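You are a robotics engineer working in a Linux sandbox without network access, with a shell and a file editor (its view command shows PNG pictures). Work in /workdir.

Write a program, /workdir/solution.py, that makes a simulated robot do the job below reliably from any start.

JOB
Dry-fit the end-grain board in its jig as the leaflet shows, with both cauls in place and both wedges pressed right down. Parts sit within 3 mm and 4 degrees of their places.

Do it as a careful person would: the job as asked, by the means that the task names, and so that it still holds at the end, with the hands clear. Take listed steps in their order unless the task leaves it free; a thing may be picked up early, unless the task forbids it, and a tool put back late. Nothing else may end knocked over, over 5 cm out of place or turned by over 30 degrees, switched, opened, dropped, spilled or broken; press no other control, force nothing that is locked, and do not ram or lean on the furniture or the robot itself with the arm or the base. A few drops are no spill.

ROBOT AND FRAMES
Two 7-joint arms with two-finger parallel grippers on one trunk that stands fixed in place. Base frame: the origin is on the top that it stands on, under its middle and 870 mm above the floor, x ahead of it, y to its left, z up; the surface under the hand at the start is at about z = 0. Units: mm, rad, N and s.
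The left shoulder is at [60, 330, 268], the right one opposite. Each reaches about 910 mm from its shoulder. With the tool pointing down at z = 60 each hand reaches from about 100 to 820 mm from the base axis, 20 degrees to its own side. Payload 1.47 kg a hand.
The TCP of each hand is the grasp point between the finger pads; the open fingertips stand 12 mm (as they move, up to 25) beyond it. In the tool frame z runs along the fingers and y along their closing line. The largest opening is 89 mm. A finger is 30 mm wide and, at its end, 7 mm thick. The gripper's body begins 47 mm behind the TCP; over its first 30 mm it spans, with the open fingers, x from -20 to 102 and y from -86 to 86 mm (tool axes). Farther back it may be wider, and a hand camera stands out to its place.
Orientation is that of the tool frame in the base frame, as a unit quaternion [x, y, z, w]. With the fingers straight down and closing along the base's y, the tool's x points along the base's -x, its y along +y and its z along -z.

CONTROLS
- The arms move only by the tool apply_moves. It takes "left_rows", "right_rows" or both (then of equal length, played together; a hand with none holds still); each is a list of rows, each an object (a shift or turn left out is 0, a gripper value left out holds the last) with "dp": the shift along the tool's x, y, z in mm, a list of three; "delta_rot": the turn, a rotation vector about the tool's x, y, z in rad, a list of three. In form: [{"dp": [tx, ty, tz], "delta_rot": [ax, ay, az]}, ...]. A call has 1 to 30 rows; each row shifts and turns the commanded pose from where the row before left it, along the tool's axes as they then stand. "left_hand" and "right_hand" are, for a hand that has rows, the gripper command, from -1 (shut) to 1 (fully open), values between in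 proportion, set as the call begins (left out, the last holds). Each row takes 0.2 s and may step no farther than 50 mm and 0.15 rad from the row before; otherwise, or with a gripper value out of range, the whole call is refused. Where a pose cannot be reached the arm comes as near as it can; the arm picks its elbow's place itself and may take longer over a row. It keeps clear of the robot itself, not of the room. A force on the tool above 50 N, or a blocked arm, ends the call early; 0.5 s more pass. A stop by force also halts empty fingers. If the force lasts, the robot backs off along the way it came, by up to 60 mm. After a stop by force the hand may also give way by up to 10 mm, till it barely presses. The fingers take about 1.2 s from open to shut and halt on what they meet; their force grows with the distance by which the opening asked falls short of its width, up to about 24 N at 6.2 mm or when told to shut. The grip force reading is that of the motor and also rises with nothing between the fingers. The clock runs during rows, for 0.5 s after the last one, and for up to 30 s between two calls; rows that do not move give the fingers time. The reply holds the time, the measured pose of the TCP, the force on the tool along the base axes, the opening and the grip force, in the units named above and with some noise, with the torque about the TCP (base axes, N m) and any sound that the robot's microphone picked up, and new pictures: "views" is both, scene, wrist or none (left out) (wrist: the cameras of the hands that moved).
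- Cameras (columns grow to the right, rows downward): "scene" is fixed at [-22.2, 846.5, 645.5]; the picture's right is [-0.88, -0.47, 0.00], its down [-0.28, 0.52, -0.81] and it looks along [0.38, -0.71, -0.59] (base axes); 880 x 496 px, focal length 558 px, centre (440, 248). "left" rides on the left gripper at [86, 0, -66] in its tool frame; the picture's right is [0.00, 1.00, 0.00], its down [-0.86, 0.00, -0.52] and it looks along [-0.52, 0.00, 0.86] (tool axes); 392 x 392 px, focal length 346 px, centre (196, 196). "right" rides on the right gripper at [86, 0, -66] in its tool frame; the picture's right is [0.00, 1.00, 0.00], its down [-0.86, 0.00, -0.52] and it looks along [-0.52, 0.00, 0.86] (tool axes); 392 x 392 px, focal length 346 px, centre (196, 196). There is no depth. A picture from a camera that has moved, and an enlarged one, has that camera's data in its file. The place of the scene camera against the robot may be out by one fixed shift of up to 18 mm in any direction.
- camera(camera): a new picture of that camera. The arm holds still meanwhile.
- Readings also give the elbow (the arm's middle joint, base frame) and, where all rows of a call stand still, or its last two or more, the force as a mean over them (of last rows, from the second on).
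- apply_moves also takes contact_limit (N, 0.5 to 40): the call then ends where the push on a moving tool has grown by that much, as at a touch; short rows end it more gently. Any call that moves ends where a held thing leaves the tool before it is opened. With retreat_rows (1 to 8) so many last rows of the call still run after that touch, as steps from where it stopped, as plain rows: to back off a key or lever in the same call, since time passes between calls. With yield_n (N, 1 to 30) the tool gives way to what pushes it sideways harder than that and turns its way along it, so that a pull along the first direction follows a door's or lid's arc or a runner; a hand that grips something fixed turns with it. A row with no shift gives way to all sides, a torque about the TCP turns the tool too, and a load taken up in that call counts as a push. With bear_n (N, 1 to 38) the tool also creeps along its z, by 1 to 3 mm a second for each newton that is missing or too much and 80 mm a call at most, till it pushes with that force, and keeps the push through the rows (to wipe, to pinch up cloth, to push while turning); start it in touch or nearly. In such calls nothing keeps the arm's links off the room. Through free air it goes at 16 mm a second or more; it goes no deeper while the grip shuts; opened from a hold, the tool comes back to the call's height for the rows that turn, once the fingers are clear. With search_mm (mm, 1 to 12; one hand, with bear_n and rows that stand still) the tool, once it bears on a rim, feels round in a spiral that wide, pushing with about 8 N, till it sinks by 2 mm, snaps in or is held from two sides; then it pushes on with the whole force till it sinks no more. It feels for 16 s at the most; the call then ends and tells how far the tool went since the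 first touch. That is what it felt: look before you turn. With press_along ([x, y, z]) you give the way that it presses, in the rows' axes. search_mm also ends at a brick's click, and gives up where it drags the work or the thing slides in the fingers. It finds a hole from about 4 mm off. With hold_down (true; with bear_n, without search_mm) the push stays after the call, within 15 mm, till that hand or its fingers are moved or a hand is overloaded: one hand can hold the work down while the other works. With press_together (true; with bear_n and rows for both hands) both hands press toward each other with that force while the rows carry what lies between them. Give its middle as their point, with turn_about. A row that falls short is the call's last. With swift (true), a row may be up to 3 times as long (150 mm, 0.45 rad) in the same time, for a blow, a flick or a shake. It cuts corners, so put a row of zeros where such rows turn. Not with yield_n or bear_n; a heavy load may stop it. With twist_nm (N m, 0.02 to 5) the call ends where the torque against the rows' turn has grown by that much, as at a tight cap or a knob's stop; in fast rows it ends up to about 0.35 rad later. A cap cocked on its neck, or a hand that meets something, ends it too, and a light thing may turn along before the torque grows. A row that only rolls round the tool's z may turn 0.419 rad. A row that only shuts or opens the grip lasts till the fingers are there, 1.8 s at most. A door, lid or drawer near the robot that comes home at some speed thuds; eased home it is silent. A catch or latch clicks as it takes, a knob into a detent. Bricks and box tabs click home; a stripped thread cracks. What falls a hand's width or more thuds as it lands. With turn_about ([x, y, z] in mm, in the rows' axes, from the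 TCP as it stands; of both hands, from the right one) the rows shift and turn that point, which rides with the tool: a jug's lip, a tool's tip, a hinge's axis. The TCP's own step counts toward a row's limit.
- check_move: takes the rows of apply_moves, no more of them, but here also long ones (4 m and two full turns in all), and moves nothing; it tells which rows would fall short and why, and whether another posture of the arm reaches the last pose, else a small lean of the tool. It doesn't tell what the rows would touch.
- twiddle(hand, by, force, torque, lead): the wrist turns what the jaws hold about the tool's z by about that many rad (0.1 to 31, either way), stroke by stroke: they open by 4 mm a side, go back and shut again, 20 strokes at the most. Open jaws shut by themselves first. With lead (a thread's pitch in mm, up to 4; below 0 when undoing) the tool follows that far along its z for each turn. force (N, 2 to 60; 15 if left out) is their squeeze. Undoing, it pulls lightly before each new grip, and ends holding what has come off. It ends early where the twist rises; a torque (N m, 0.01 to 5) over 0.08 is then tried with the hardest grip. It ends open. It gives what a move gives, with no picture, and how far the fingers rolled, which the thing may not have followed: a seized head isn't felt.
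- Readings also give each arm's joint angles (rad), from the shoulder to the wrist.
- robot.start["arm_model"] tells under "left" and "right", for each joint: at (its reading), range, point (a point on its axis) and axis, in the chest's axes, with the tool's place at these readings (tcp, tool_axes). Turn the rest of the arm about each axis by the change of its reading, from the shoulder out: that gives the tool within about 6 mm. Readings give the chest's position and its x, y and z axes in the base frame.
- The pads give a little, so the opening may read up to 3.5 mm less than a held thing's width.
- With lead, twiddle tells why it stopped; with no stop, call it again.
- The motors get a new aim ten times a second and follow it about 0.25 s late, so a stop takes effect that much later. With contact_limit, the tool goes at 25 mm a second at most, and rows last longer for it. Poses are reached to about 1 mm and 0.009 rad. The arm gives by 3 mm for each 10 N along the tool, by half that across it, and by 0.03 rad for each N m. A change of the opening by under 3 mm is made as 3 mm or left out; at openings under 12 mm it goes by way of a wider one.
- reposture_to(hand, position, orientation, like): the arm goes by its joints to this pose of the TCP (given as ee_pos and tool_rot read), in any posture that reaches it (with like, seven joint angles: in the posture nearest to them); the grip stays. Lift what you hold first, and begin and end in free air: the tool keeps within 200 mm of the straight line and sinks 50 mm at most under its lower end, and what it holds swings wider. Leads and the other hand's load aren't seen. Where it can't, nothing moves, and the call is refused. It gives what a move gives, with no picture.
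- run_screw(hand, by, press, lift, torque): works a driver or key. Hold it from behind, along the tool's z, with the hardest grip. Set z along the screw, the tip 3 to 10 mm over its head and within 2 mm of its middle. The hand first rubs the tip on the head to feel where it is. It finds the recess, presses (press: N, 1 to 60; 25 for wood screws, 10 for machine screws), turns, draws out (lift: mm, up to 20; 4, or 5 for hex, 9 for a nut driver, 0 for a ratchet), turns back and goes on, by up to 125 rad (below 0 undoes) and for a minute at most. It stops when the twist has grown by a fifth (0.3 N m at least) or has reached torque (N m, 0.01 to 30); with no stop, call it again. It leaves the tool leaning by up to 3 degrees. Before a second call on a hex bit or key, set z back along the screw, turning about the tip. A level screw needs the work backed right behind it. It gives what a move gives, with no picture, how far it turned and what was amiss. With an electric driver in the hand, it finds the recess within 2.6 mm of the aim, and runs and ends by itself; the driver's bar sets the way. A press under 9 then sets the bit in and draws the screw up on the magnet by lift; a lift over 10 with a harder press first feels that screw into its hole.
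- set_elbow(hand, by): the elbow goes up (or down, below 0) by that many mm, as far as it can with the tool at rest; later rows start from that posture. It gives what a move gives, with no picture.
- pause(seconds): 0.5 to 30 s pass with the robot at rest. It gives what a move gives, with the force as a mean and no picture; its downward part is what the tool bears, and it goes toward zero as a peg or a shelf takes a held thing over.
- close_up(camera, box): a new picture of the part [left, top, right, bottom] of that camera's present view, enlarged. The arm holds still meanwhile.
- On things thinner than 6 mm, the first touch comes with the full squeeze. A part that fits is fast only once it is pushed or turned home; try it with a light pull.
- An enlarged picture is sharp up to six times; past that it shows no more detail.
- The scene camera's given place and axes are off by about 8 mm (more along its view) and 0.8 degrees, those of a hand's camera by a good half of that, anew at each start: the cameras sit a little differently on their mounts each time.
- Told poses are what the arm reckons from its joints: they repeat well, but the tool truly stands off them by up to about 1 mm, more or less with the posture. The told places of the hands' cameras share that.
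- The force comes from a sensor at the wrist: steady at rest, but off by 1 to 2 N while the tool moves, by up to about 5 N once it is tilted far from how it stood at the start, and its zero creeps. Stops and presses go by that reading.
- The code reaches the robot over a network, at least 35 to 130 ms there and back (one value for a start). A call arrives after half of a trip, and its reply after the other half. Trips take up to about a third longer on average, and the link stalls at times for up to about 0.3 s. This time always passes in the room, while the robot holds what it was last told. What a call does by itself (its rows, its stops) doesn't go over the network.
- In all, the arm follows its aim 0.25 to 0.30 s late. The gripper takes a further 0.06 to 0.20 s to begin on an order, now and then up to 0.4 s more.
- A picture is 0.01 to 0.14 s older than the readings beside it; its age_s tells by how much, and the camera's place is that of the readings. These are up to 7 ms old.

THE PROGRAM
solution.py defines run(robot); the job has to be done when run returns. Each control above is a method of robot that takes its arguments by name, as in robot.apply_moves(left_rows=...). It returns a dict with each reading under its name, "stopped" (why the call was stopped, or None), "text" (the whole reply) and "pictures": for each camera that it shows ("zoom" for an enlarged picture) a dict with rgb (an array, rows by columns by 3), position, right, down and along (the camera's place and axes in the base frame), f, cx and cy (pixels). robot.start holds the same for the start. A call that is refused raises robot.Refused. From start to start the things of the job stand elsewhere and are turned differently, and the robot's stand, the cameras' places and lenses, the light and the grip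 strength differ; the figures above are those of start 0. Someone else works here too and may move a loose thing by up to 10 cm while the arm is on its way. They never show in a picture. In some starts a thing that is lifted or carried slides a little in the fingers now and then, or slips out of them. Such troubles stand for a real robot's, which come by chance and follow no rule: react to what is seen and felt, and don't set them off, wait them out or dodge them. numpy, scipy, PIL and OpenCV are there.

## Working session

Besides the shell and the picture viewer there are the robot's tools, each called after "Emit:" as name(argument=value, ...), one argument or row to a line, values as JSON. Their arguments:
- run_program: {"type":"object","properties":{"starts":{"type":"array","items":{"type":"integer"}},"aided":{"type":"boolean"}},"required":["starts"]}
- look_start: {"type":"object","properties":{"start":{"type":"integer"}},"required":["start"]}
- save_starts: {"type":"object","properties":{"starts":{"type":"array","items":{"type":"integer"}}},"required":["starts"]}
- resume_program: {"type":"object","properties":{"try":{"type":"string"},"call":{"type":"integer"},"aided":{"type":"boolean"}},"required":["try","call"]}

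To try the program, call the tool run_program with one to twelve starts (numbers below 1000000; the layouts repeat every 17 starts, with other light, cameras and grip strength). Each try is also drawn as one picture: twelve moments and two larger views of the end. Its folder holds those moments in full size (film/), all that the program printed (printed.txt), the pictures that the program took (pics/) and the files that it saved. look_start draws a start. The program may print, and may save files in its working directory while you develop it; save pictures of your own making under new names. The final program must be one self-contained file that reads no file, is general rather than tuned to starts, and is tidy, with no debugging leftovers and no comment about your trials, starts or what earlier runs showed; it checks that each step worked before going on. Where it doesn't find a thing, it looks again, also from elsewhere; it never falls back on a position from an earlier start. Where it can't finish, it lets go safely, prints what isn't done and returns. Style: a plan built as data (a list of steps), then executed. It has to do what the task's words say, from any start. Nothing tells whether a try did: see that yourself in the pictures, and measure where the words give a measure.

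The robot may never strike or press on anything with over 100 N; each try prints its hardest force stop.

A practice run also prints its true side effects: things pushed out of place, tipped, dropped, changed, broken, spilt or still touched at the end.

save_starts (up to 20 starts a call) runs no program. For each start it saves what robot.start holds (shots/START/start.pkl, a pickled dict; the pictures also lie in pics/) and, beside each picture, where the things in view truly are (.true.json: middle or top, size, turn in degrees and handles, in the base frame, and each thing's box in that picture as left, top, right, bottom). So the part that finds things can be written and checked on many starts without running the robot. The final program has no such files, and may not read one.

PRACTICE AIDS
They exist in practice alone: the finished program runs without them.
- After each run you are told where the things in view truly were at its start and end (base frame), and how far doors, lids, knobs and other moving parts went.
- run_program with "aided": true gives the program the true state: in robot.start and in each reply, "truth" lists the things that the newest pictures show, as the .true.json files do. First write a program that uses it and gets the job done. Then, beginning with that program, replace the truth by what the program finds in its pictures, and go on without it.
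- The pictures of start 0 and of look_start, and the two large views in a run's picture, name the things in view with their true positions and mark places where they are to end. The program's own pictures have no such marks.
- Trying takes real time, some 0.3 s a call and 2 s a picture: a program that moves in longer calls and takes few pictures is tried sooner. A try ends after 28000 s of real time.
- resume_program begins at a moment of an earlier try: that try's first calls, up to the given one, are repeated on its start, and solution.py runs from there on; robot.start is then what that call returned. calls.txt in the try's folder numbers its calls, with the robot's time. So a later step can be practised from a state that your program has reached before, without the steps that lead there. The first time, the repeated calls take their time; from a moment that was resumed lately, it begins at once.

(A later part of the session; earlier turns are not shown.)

```bash
cd /workdir && cat src/c_arm.py src/d_bench.py
```

```text
# ---------------------------------------------------------------- the arms

WRIST = (0, 0, -250)


class Trouble(Exception):
    """Something did not go as it was meant to."""


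def pointing_down(heading, lean=0.0, bank=0.0):
    """Fingers down with the camera toward a heading. A lean tips the fingers that way."""
    return turn(z=heading) @ turn(x=math.pi) @ turn(x=bank, y=lean)


def tool_angles(pose):
    """The heading, lean and bank of the tool."""
    down = -pose[2, :3]
    bank, lean = np.array([down[1], -down[0]]) / np.sinc(math.acos(min(down[2], 1)) / math.pi)
    return np.array([bearing((pose @ turn(x=-bank, y=-lean))[:, 0]), lean, bank])


def hand_solids(opening):
    """The whole hand in the tool's frame: fingers, their links, knuckles, camera and wrist."""
    link = box((-16, 16), (opening / 2, opening / 2 + 32), (-47, finger_reach(opening) - 35))
    return finger_solids(opening) + [
        link, link * (1, -1, 1), box((-20, 20), (-86, 86), (-77, -47)),
        box((0, 115), (-25, 25), (-130, -47)), box((-45, 45), (-70, 70), (-300, -77))]


def rows_between(poses):
    steps = [inverse(a) @ b for a, b in zip(poses, poses[1:])]
    return [{"dp": place(step).tolist(), "delta_rot": rotation_vector(step).tolist()} for step in steps]


class Arm:
    """One arm with its hand and its camera."""

    def __init__(self, robot, name):
        self.robot, self.name = robot, name
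        self.side = 1 if name == "left" else -1
        self.reading = robot.start
        self.shoulder = np.add(robot.start["chest position"], robot.start["arm_model"][name]["point"][0])
        self.lens = Lens(inverse(self.pose) @ camera_pose(robot.start["pictures"][name]))
        self.rest = shift(330, self.side * 500, 300) @ pointing_down(0)
        self.jig = None

    @property
    def pose(self):
        rotation = Rotation.from_quat(self.reading[f"{self.name}_tool_rot"])
        return shift(*self.reading[f"{self.name}_ee_pos"]) @ turn(*rotation.as_rotvec())

    @property
    def opening(self):
        return self.reading[f"{self.name}_grip_width"]

    def outward(self, point):
        """The level way from the shoulder to a point."""
        return (point - self.shoulder)[:2]

    def roll(self, pose):
        """About how far the wrist has to roll from the middle of its range for a pose."""
        return wrapped(tool_angles(pose)[0] - bearing(self.outward(place(pose))))

    def strain(self, pose):
        """0 for a pose that is easily reached, and over 1 for one that is not worth asking for."""
        wrist = norm(self.outward(moved(pose, WRIST)))
        return max((abs(self.roll(pose)) / 2.95) ** 4, (230 - wrist) / 70, (wrist - 700) / 120)

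    def path(self, goals, step=45.0, swing=0.14, start=None):
        """Poses that lead through the goals, within the wrist's range and off the arm's own foot."""
        poses = [self.pose if start is None else start]
        last_joint = self.side * self.reading[f"{self.name}_joint angles"][6] if start is None else 0
        roll = last_joint + wrapped(self.roll(poses[0]) - last_joint)
        for goal in goals:
            ends = poses[-1], goal
            first, last = (np.r_[place(pose), tool_angles(pose)] for pose in ends)
            change = last - first
            change[3] = wrapped(change[3])
            spin = change[3] - wrapped(bearing(self.outward(last[:3])) - bearing(self.outward(first[:3])))
            roll += spin
            if abs(spin) > 0.3:
                change[3] += wrapped(roll) - roll
                roll = wrapped(roll)
            count = math.ceil(max(norm(change[:3]) / step, norm(change[3:]) / swing, 1))
            least = [min(200, norm(self.outward(place(pose)))) for pose in ends]
            for share in np.arange(1, count + 1) / count:
                state = first + share * change
                out = self.outward(state[:3])
                state[:2] += out * max(0, np.interp(share, (0, 1), least) / norm(out) - 1)
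                poses.append(shift(*state[:3]) @ pointing_down(*state[3:]))
        return poses

    def reaches(self, *goals):
        rows = rows_between(self.path(goals, 160, 0.8))
        try:
            return "fall short" not in self.robot.check_move(**{f"{self.name}_rows": rows})["text"]
        except self.robot.Refused:
            return False

    def play(self, rows, opening=None, **options):
        """Play any number of rows; tells why they were stopped, or None."""
        if opening is not None:
            options[f"{self.name}_hand"] = float(np.clip(2 * opening / WIDE_OPEN - 1, -1, 1))
        for end in reversed(range(len(rows), 0, -30)):
            options[f"{self.name}_rows"] = rows[max(0, end - 30):end]
            self.reading = self.robot.apply_moves(**options)
            if self.reading["stopped"]:
                return self.reading["stopped"]
        return None

    def go(self, *goals, step=45.0, opening=None):
        """Move through free air."""
        for waypoints in (goals, goals[-1:]):
            stopped = self.play(rows_between(self.path(waypoints, step)) + [{}], opening)
            if stopped:
                raise Trouble(stopped)
            self.raise_elbow()
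            if norm(place(self.pose) - place(goals[-1])) < 5:
                return
        raise Trouble(f"the {self.name} arm fell short")

    def raise_elbow(self):
        """Work near the arm's foot swings the elbow aside, where it uses up the shoulder's range."""
        out = self.outward(moved(self.pose, WRIST))
        elbow = self.outward(self.reading[f"{self.name}_elbow"])
        if norm(out) > 260 and abs(elbow @ (out[1], -out[0])) > 110 * norm(out):
            with contextlib.suppress(self.robot.Refused):
                self.reading = self.robot.set_elbow(hand=self.name, by=150)

    def feel(self, goal, force=5.0, creep=0.0):
        """Move straight toward a pose, very slowly for its last `creep` mm; tells of a touch."""
        way = place(goal) - place(self.pose)
        near = shift(*-way * min(1, creep / max(norm(way), 1e-6))) @ goal
        count = math.ceil(norm(place(goal) - place(near)) / 1.2)
        poses = self.path([near], 5, 0.06)
        poses += [shift(*(place(goal) - place(near)) * (i + 1) / count) @ near for i in range(count)]
        stopped = self.play(rows_between(poses) + [{}], contact_limit=force)
        if not stopped and norm(place(self.pose) - place(goal)) > 5:
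            raise Trouble(f"the {self.name} arm fell short")
        return bool(stopped)

    def set_fingers(self, opening):
        self.play([{}], opening)

    def look(self):
        return View(self.robot.camera(camera=self.name)["pictures"][self.name], self.lens, self.opening)

    def viewpoint(self, spot, distance, heading, lean):
        """The tool's pose that has a spot in the middle of the camera's picture."""
        facing = pointing_down(heading, lean)
        return shift(*spot - moved(facing @ self.lens.mount, (0, 0, distance))) @ facing


# ---------------------------------------------------------------- knowing the bench

# Ways to look at a spot, as (wrist roll, lean); the first three that can be reached are used.
SCAN_ANGLES = [(-1.1, 0.2), (0, 0.4), (1.1, 0.2), (0.5, -0.1), (-0.5, -0.1), (2, 0.2), (-2, 0.2), (0, 0.7)]
# Views of the jig that calibrate a camera, as (spot in the jig, distance, heading, lean).
CALIBRATION_VIEWS = [(JIG_MIDDLE, 380, -2.97, 0.1), (JIG_MIDDLE, 380, -0.17, 0.35),
                     (JIG_MIDDLE, 300, 1.4, 0.1), ((197, 87, 0), 190, 0, 0)]
FAR, NEAR = 450, 290


class Bench:
    """Where everything is, and the arm that is at work among it."""

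    def __init__(self, robot):
        self.arms = [Arm(robot, "right"), Arm(robot, "left")]
        self.arm = None
        self.loose = []
        self.fitted = {}
        self.held = None

    def use(self, arm):
        """Only one arm works at a time, while the other waits at its side."""
        if self.arm not in (None, arm):
            self.travel(self.arm.rest)
        self.arm = arm
        return arm

    def arm_for(self, spot):
        right, left = self.arms
        return left if spot[1] > moved(left.jig, JIG_MIDDLE)[1] else right

    def solids(self, arm, but=None):
        """The jig and every part, in the frame in which an arm sees them."""
        fitted = [moved(pose, SOLIDS[step.kind]) for step, pose in self.fitted.items() if step is not but]
        return [*moved(arm.jig, [JIG_PLATE, *JIG_RAILS, *fitted]),
                *(part.solid for part in self.loose if part is not but)]

    def obstacles(self, arm, but=None, ground=MAT_TOP):
        top = box((0, 900), (-900, 900), (ground - 50, ground))
        return [*self.solids(arm, but), moved(arm.jig, LEAFLET), top]

    def in_jig(self, spot):
        inside = moved(inverse(self.arm.jig), (*spot[:2], JIG_FLOOR)) - JIG_MIDDLE
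        return np.abs(inside).max() < np.ptp(JIG_PLATE[:, 0]) / 2

    def ground_at(self, spot):
        return JIG_FLOOR if self.in_jig(spot) else MAT_TOP

    def route(self, arm, start, goal, load=(), but=None):
        """Waypoints up from one pose, over the parts and clear of the leaflet, to above another."""
        solids = [*hand_solids(CELL), *load]
        top = np.max(self.solids(arm, but), axis=(0, 1))[2] + 10

        def lack(pose):
            return max(0, top - moved(pose, solids)[..., 2].min())

        ends = [shift(z=lack(pose)) @ pose for pose in (start, goal)]
        between = arm.path(ends[1:], start=ends[0])
        ends = [shift(z=max(map(lack, between))) @ pose for pose in ends]
        gaps = [clearance(solids, pose, [moved(arm.jig, LEAFLET)]) for pose in between]
        if min(gaps) >= min(gaps[0], gaps[-1], 10):
            return ends
        pulls = [JIG_MIDDLE[0] - (inverse(arm.jig) @ pose)[0, 3] for pose in ends]
        return [ends[0], *(shift(*arm.jig[:3, 0] * max(0, pull)) @ pose for pull, pose in zip(pulls, ends)),
                ends[1]]

    def travel(self, goal, opening=WIDE_OPEN):
        rise, *rest = self.route(self.arm, self.arm.pose, goal)
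        if rise[2, 3] > self.arm.pose[2, 3] + 8:
            self.arm.go(rise)
        self.arm.go(*rest, goal, opening=opening)

    def can_visit(self, pose):
        arm = self.arm
        return (arm.strain(pose) < 1 and clearance(hand_solids(WIDE_OPEN), pose, self.obstacles(arm)) > 8
                and arm.reaches(*self.route(arm, arm.pose, pose), pose))

    def spread_arms(self):
        for arm in reversed(self.arms):
            x, y, z = place(arm.pose)
            arm.go(shift(x - 30, y, max(z, 350)) @ attitude(arm.pose), shift(z=50) @ arm.rest)

    def sight_jig(self, arm):
        """Find the jig with an arm's camera, and calibrate that camera on it."""
        self.use(arm)
        for spot in ((310, 0, 0), (310, -150, 0), (310, 150, 0), (250, 0, 0)):
            arm.go(arm.viewpoint(np.add(spot, (0, 0, JIG_FLOOR)), 480, -arm.side * QUARTER, 0.545))
            views = [arm.look()]
            rough = find_jig(views[0])
            if rough is None:
                continue
            for point, distance, heading, lean in CALIBRATION_VIEWS:
                arm.go(arm.viewpoint(moved(rough, point), distance, arm.side * heading, lean))
                views.append(arm.look())
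            arm.jig = calibrate(views, rough)
            if agreement(views, JIG_RAILS, "rail", arm.jig) > 0.4:
                return
        raise Trouble("the jig was not found")

    def views_of(self, spot, distance):
        arm, views = self.arm, []
        spot = np.array([*spot[:2], JIG_FLOOR])
        for roll, lean in SCAN_ANGLES:
            pose = arm.viewpoint(spot, distance, bearing(arm.outward(spot)) + arm.side * roll, lean)
            if len(views) < 3 and self.can_visit(pose):
                self.travel(pose)
                views.append(arm.look())
        if not views:
            raise Trouble("there is no view of a place")
        return views

    def scan(self, spot, distance):
        """Look at the bench around a spot from several sides, and renew what is known of it."""
        views, radius = self.views_of(spot, distance), distance // 2
        self.loose = [part for part in self.loose
                      if np.abs(place(part.pose)[:2] - spot[:2]).max() > 0.7 * radius]
        known = self.solids(self.arm)[1 + len(JIG_RAILS):]
        found = [part for kind in SOLIDS for part in find_parts(views, kind, spot, radius, self.ground_at, known)]
        for part in sorted(found, key=lambda part: -part.score):
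            part.seen_near = distance == NEAR
            if clearance([SOLIDS[part.kind]], part.pose, self.solids(self.arm)) > -8:
                self.loose.append(part)
        return views

    def mat_of(self, arm):
        return moved(arm.jig, JIG_MIDDLE) + (0, arm.side * 300, 0)

    def survey(self):
        self.spread_arms()
        for arm in self.arms:
            self.sight_jig(arm)
            self.scan(self.mat_of(arm), FAR)

    def resight(self, view, load=()):
        """Correct the jig's pose by what a near view shows of its rails."""
        arm = self.arm
        bare = view.past([*self.solids(arm)[1 + len(JIG_RAILS):], *load])
        bare.clear = cv2.erode(bare.clear, np.ones((13, 13), np.uint8))
        arm.jig = adjust([bare], JIG_RAILS, "rail", lambda d, jig=arm.jig: jig @ shift(*d), (1, 1), (4, 3, 2), 24)
```

```bash
cd /workdir && cat src/e_grips.py src/f_job.py
```

```text
# ---------------------------------------------------------------- choosing grips

# How far the fingertips reach down a part's sides, the best first.
GRIP_DEPTHS = {"caul": (10, 8), "wedge": (16, 12, 8), "block": (16, 13, 10.5, 7)}
GRIP_LEANS = (0, -0.3, 0.3, -0.52)
GRIP_OFFSETS = (0, 7, -7, 14, -14, 26, -26, 42, -42, 72, -72)
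FINGER_EDGE = 15.0
FINGER_ROOM = 20.0
END_ROOM = 8.0
RELEASE = 5.0
HOVER = 55.0


@dataclass
class Move:
    """How a part is taken, and where it goes. The grip is the tool's pose in the part's frame."""
    arm: Arm
    part: Part
    grip: np.ndarray
    width: float
    opening: float = WIDE_OPEN
    goal: np.ndarray = None

    @property
    def pick(self):
        return self.part.pose @ self.grip

    @property
    def load(self):
        return [moved(inverse(self.grip), SOLIDS[self.part.kind])]


def backed_off(pose, distance):
    """The pose raised as nearly straight up as it can be without moving along the closing line."""
    up = pose[2, :3] * (1, 0, 1)
    return pose @ shift(*up * distance / norm(up))


def comfortable(pose):
    _, lean, bank = tool_angles(pose)
    return -0.65 < lean < 1.15 and abs(bank) < 0.7


def takings(arm, part):
    """All ways in which an arm might take a part, each with a measure of how poor it is."""
    depths = GRIP_DEPTHS.get(part.kind, GRIP_DEPTHS["block"])
    best_offset = 14 if part.kind == "caul" else 0    # keeps one end of a caul in the camera's view
    for facing, lean in itertools.product(SQUARE_TURNS, GRIP_LEANS):
        length, width, height = size_of(part.kind) @ np.abs(facing[:3, :3])
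        held = part.pose @ facing @ turn(y=lean)
        if width > WIDE_OPEN - 12 or held[2, 2] > 0 or not comfortable(held):
            continue
        awkward = 2 * abs(lean) + 4 * (1 + held[2, 2]) + 2 * max(0, arm.strain(held)) + width / 20
        for (rank, depth), offset in itertools.product(enumerate(depths), GRIP_OFFSETS):
            if abs(offset) <= max(7, length / 2 - 10):
                grip = facing @ shift(offset, 0, depth - height / 2) @ turn(y=lean) @ shift(z=-finger_reach(width))
                yield awkward + 0.5 * rank ** 1.5 + abs(offset - best_offset) / 12, Move(arm, part, grip, width)


def jig_axis(jig, direction):
    """The jig's level axis that is nearest to a direction; it points away from a fence."""
    return jig[:3, np.abs(direction[:3] @ jig[:3, :2]).argmax()]


def plain_stations(move):
    return [move.goal @ move.grip]


def block_stations(move):
    """A block comes down with room for the inner finger, and then slides endways into line."""
    home = move.goal @ move.grip
    along, across = (jig_axis(move.arm.jig, home[:, axis]) for axis in (0, 1))
    beside = shift(*across * FINGER_ROOM) @ home
    return [shift(*along * END_ROOM) @ beside, beside]


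def caul_stations(move):
    """A caul goes down its slot until the fingers are just over the board, and then up to the board."""
    home = move.goal @ move.grip
    tips = moved(inverse(move.arm.jig) @ home, finger_solids(move.width))[..., 2].min()
    against = shift(z=BLOCK_HEIGHT + 1.5 - tips) @ home
    return [shift(*jig_axis(move.arm.jig, home[:, 1]) * 4.5) @ against, against]


def plan_move(bench, parts, places, stations_of):
    """The best way to bring one of some parts to one of the places given for each arm, or None."""
    options = []
    for part in parts:
        arm = bench.arm_for(place(part.pose))
        handicap = 2 * (1 - part.score) + 0.5 * (arm is not bench.arm)
        options += [(cost + handicap, move) for cost, move in takings(arm, part)]
    options.sort(key=lambda option: option[0])
    beyond_reach = set()
    for ease, margin in ((0.6, 3.0), (1.0, 1.0)):
        for _, move in options:
            if move.arm.strain(move.pick) > ease or not fit_fingers(bench, move, margin):
                continue
            for move.goal in goals_for(move, places(move.arm), ease):
                stations = stations_of(move)
                key = move.part, *np.round([move.pick[:3, 0], stations[0][:3, 0]], 1).ravel()
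                if key in beyond_reach or not has_room(bench, move, stations):
                    continue
                if within_reach(bench, move, stations):
                    return move
                beyond_reach.add(key)
    return None


def fit_fingers(bench, move, margin):
    """Choose how far to open the fingers, if they have room around the part at all."""
    others = bench.obstacles(move.arm, move.part, min(MAT_TOP, move.part.solid[:, 2].min()))
    if clearance(finger_solids(move.width), move.pick, others) < margin:
        return False
    for play in (10, 7, 4):
        move.opening = min(move.width + 2 * play, WIDE_OPEN)
        if all(clearance(hand_solids(move.opening), backed_off(move.pick, height), others) >= max(margin, play - 4)
               for height in (0, 15, 30, HOVER)):
            return True
    return False


def goals_for(move, places, ease):
    """The poses in which the part could be left at these places, the easiest for the arm first."""
    turns = [like for like in LIKENESSES[move.part.kind]
             if (places[0] @ like @ move.grip)[2, 2] < 0 and comfortable(places[0] @ like @ move.grip)]
    goals = [(move.arm.strain(spot @ like @ move.grip), spot @ like) for spot in places for like in turns]
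    return [goal for strain, goal in sorted(goals, key=lambda option: option[0]) if strain <= ease]


def has_room(bench, move, stations):
    if stations[0][2, 2] > -0.9 and bench.in_jig(place(move.goal)):
        return False
    others = bench.obstacles(move.arm, move.part)
    return all(clearance(hand_solids(move.width + RELEASE), pose, others) > 0.5
               and clearance(move.load, pose, others) > -2 for pose in stations)


def within_reach(bench, move, stations):
    arm, hover = bench.use(move.arm), backed_off(move.pick, HOVER)
    return arm.reaches(*bench.route(arm, arm.pose, hover)[1:], move.pick,
                       *bench.route(arm, move.pick, stations[0], move.load, move.part), stations[0])


# ---------------------------------------------------------------- handling parts

def take(bench, move):
    """Look at a part from just above it, and grip it. Tells whether the move still stands."""
    arm, part = bench.use(move.arm), move.part
    bench.travel(backed_off(move.pick, HOVER))
    view = arm.look().past(bench.solids(arm, part), part.solid)
    if part.upright:
        seen = fit_upright([view], part, place(part.pose)[2] - size_of(part.kind)[2] / 2, (10, 7, 5, 3, 2))
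    else:
        seen = fit_part([view], part.kind, part.pose, (6, 6, 1, 0.05, 0.05, 0.1), (7, 5, 3, 2))
    if seen.score < 0.45:
        raise Trouble(f"the {part.kind} is not where it was seen")
    change, part.pose = inverse(part.pose) @ seen.pose, seen.pose
    if norm(place(change)) > 6 or norm(rotation_vector(change)) > 0.2:
        return False
    arm.go(backed_off(move.pick, 30), opening=move.opening)
    arm.set_fingers(move.opening)
    if arm.feel(move.pick) and norm(place(arm.pose) - place(move.pick)) > 3:
        raise Trouble(f"something is in the way of the fingers at the {part.kind}")
    arm.set_fingers(0)
    if abs(arm.opening - move.width + 1.5) > 4:
        arm.set_fingers(move.opening)
        raise Trouble(f"the fingers missed the {part.kind}")
    bench.loose.remove(part)
    move.grip, bench.held = inverse(part.pose) @ arm.pose, move
    return True


def look_in_hand(bench, move):
    """See how the part sits in the fingers by now."""
    view, kind = move.arm.look(), move.part.kind
    held = fit_part([view], kind, view.tool @ inverse(move.grip), (5, 0.5, 5, 0.01, 0.12, 0.01),
                    (10, 7, 5, 3, 2), view.tool)
    if held.score < 0.3:
        raise Trouble(f"the {kind} does not sit well in the fingers")
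    move.grip = inverse(held.pose) @ view.tool
    bench.resight(view, [held.solid])


def bring_down(bench, move, stations_of, beyond, slack):
    """Carry the held part to its first station, going a little beyond it to touch down."""
    arm = move.arm
    for _ in range(2):
        arm.go(*bench.route(arm, arm.pose, stations_of(move)[0], move.load), step=32)
        look_in_hand(bench, move)
        entry = stations_of(move)[0]
        arm.go(shift(z=arm.pose[2, 3] - entry[2, 3]) @ entry)
        arm.feel(shift(z=-beyond) @ entry, creep=beyond + 4)
        check_hold(move)
        if arm.pose[2, 3] < entry[2, 3] + slack:
            return stations_of(move)
    raise Trouble(f"something is in the way of the {move.part.kind}")


def holds(move):
    return move.arm.opening > move.width - 6


def check_hold(move):
    if not holds(move):
        raise Trouble(f"the {move.part.kind} slipped out of the fingers")


def let_go(move):
    move.arm.set_fingers(move.width + RELEASE)
    move.arm.go(backed_off(move.arm.pose, 24), step=12)


def put_aside(bench, move):
    bring_down(bench, move, plain_stations, beyond=12, slack=math.inf)
    bench.loose.append(righted(Part(move.part.kind, move.arm.pose @ inverse(move.grip), seen_near=True)))
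    let_go(move)


def put_block(bench, move):
    arm = move.arm
    entry, beside = bring_down(bench, move, block_stations, beyond=4, slack=4)
    slide = (place(beside) - place(entry)) / END_ROOM
    raised = shift(z=arm.pose[2, 3] + 1 - beside[2, 3])
    arm.feel(shift(*2 * slide) @ raised @ beside, force=4, creep=END_ROOM + 2)
    check_hold(move)
    let_go(move)
    return beside @ inverse(move.grip)


def put_caul(bench, move):
    arm = move.arm
    _, against = bring_down(bench, move, caul_stations, beyond=0, slack=3)
    inward = -jig_axis(arm.jig, against[:, 1])
    arm.feel(shift(*2 * inward) @ against, force=9, creep=8)
    check_hold(move)
    let_go(move)
    return move.goal


def wedge_stations(move):
    outward = jig_axis(move.arm.jig, move.goal[:, 1])
    home = move.goal @ move.grip
    return [shift(*1.2 * outward) @ shift(z=18) @ home, shift(z=2) @ home]


def put_wedge(bench, move):
    arm = move.arm
    _, home = bring_down(bench, move, wedge_stations, beyond=0, slack=3)
    arm.feel(home, force=6, creep=16)
    check_hold(move)
    pose = arm.pose @ inverse(move.grip)
    let_go(move)
    return pose


def pushes(bench, step, direction, beyond):
    """Ways to push a part to its place with the edges of both fingers, as (opening, start, goal)."""
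    arm, pose = bench.arm, bench.fitted[step]
    now, home = (moved(where, SOLIDS[step.kind]) for where in (pose, step.pose))
    aside = np.abs(direction[[1, 0, 2]])
    faces = (now @ direction).min() - 4, (home @ direction).min() + beyond
    for inset, offset, way in itertools.product((34, 20), (0, 8), (1, -1)):
        opening = max(0, np.ptp(home @ aside) - inset)
        middle = place(pose) + offset * aside + (0, 0, size_of(step.kind)[2] / 2 - 7 + finger_reach(opening))
        start, goal = (arm.jig @ shift(*middle + direction * (face - FINGER_EDGE - middle @ direction))
                       @ pointing_down(bearing(way * direction)) for face in faces)
        if min(clearance(hand_solids(opening), end, bench.obstacles(arm, step)) for end in (start, goal)) > 0.9:
            yield opening, start, goal


def push(bench, step, direction, beyond):
    """Push a part along one of the jig's axes, to its place and a little beyond."""
    arm = bench.arm
    for opening, start, goal in sorted(pushes(bench, step, direction, beyond), key=lambda way: arm.strain(way[1]) // 0.1):
        if arm.strain(start) < 1 and arm.reaches(start):
            break
    else:
        raise Trouble(f"there is no room to push the {step.kind}")
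    bench.travel(shift(z=14) @ start, opening)
    arm.set_fingers(opening)
    if arm.feel(start) and arm.pose[2, 3] > start[2, 3] + 3:
        raise Trouble(f"the fingers did not get behind the {step.kind}")
    arm.feel(goal, force=8, creep=beyond + 4)
    arm.go(arm.jig @ shift(*-3 * direction) @ inverse(arm.jig) @ arm.pose)
    bench.fitted[step] = shift(*-direction * (direction @ offset_of(bench, step))) @ bench.fitted[step]


def inspect(bench, step):
    """See from near by how a part sits in the jig."""
    arm = bench.arm
    pose = arm.jig @ bench.fitted[step]
    options = [shift(*place(pose)) @ shift(z=85) @ pointing_down(bearing(pose[:, 0]) + quarters * QUARTER)
               for quarters in range(4)]
    options.sort(key=lambda option: abs(arm.roll(option) - arm.roll(arm.pose)))
    viewpoint = next((option for option in options if bench.can_visit(option)), None)
    if viewpoint is None:
        raise Trouble(f"there is no view of the {step.kind}")
    bench.travel(viewpoint)
    view = arm.look()
    bare = view.past(bench.solids(arm, step), moved(pose, SOLIDS[step.kind]))
    seen = fit_part([bare], step.kind, pose, (5, 5, 0, 0, 0, 0.1), (8, 5, 3, 2))
    if seen.score < 0.3:
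        del bench.fitted[step]
        raise Trouble(f"the {step.kind} is not in its place")
    bench.fitted[step] = inverse(arm.jig) @ seen.pose
    bench.resight(view)
    bench.fitted[step] = inverse(arm.jig) @ seen.pose


def offset_of(bench, step):
    return place(bench.fitted[step]) - place(step.pose)


def settle_block(bench, step):
    for _ in range(3):
        for axis in np.argsort(-offset_of(bench, step)[:2]):
            if offset_of(bench, step)[axis] > 2:
                push(bench, step, -np.eye(3)[axis], beyond=2.5)
        inspect(bench, step)
        if offset_of(bench, step)[:2].max() <= 2:
            return
    raise Trouble(f"the {step.kind} does not go home")


def settle_caul(bench, step):
    inspect(bench, step)


def settle_wedge(bench, step):
    arm = bench.arm
    top = arm.jig @ step.pose @ shift(z=size_of("wedge")[2] / 2 + finger_reach(0))
    pose = min((top @ pointing_down(heading) for heading in (0, math.pi)), key=arm.strain)
    bench.travel(shift(z=offset_of(bench, step)[2] + 10) @ pose, opening=0)
    arm.set_fingers(0)
    arm.feel(shift(z=-3) @ pose, creep=20)
    arm.play([{}] * 15, bear_n=36)
    arm.go(shift(z=12) @ pose)
    arm.feel(shift(z=-3) @ pose, creep=20)
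    arm.go(shift(z=30) @ pose)


HANDLING = {"caul": (caul_stations, put_caul, settle_caul), "wedge": (wedge_stations, put_wedge, settle_wedge),
            "block": (block_stations, put_block, settle_block)}


# ---------------------------------------------------------------- the job

@dataclass(eq=False)
class Step:
    """A part of the leaflet: its kind, and its middle and direction in the jig."""
    kind: str
    down: float
    across: float
    yaw: float = 0.0

    @property
    def pose(self):
        return shift(self.down, self.across, size_of(self.kind)[2] / 2) @ turn(z=self.yaw)


PLAN = [
    Step("purpleheart", 18, 18),
    Step("walnut", 18, 90, QUARTER),
    Step("purpleheart", 18, 162),
    Step("walnut", 90, 18),
    Step("maple", 54, 72, QUARTER),
    Step("cherry", 108, 54),
    Step("padauk", 90, 90),
    Step("cherry", 72, 126),
    Step("maple", 126, 108, QUARTER),
    Step("walnut", 90, 162),
    Step("purpleheart", 162, 18),
    Step("walnut", 162, 90, QUARTER),
    Step("purpleheart", 162, 162),
    Step("caul", 90, 188),
    Step("caul", 188, 90, QUARTER),
    Step("wedge", 90, 206),
    Step("wedge", 206, 90, -QUARTER),
]


def do_step(bench, step):
    stations_of, put, settle = HANDLING.get(step.kind, HANDLING["block"])
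    for _ in range(5):
        try:
            if step not in bench.fitted:
                parts = [part for part in bench.loose if part.kind == step.kind and (part.upright or part.seen_near)]
                move = plan_move(bench, parts, lambda arm: [arm.jig @ step.pose], stations_of)
                if move is None:
                    print("no move for", step)
                    return False
                if not take(bench, move):
                    continue
                bench.fitted[step] = inverse(move.arm.jig) @ put(bench, move)
            settle(bench, step)
            return True
        except Trouble as trouble:
            print(trouble)
            spot = place(bench.arm.pose)
            if bench.held and holds(bench.held) and bench.arm.reading[f"{bench.arm.name}_grip_force"] > 8:
                bench.held.goal = bench.held.part.pose
                put_aside(bench, bench.held)
            bench.scan(spot, NEAR)
    return False


def run(robot):
    bench = Bench(robot)
    bench.survey()
    for step in PLAN:
        if not do_step(bench, step):
            break
    bench.travel(bench.arm.rest)
```

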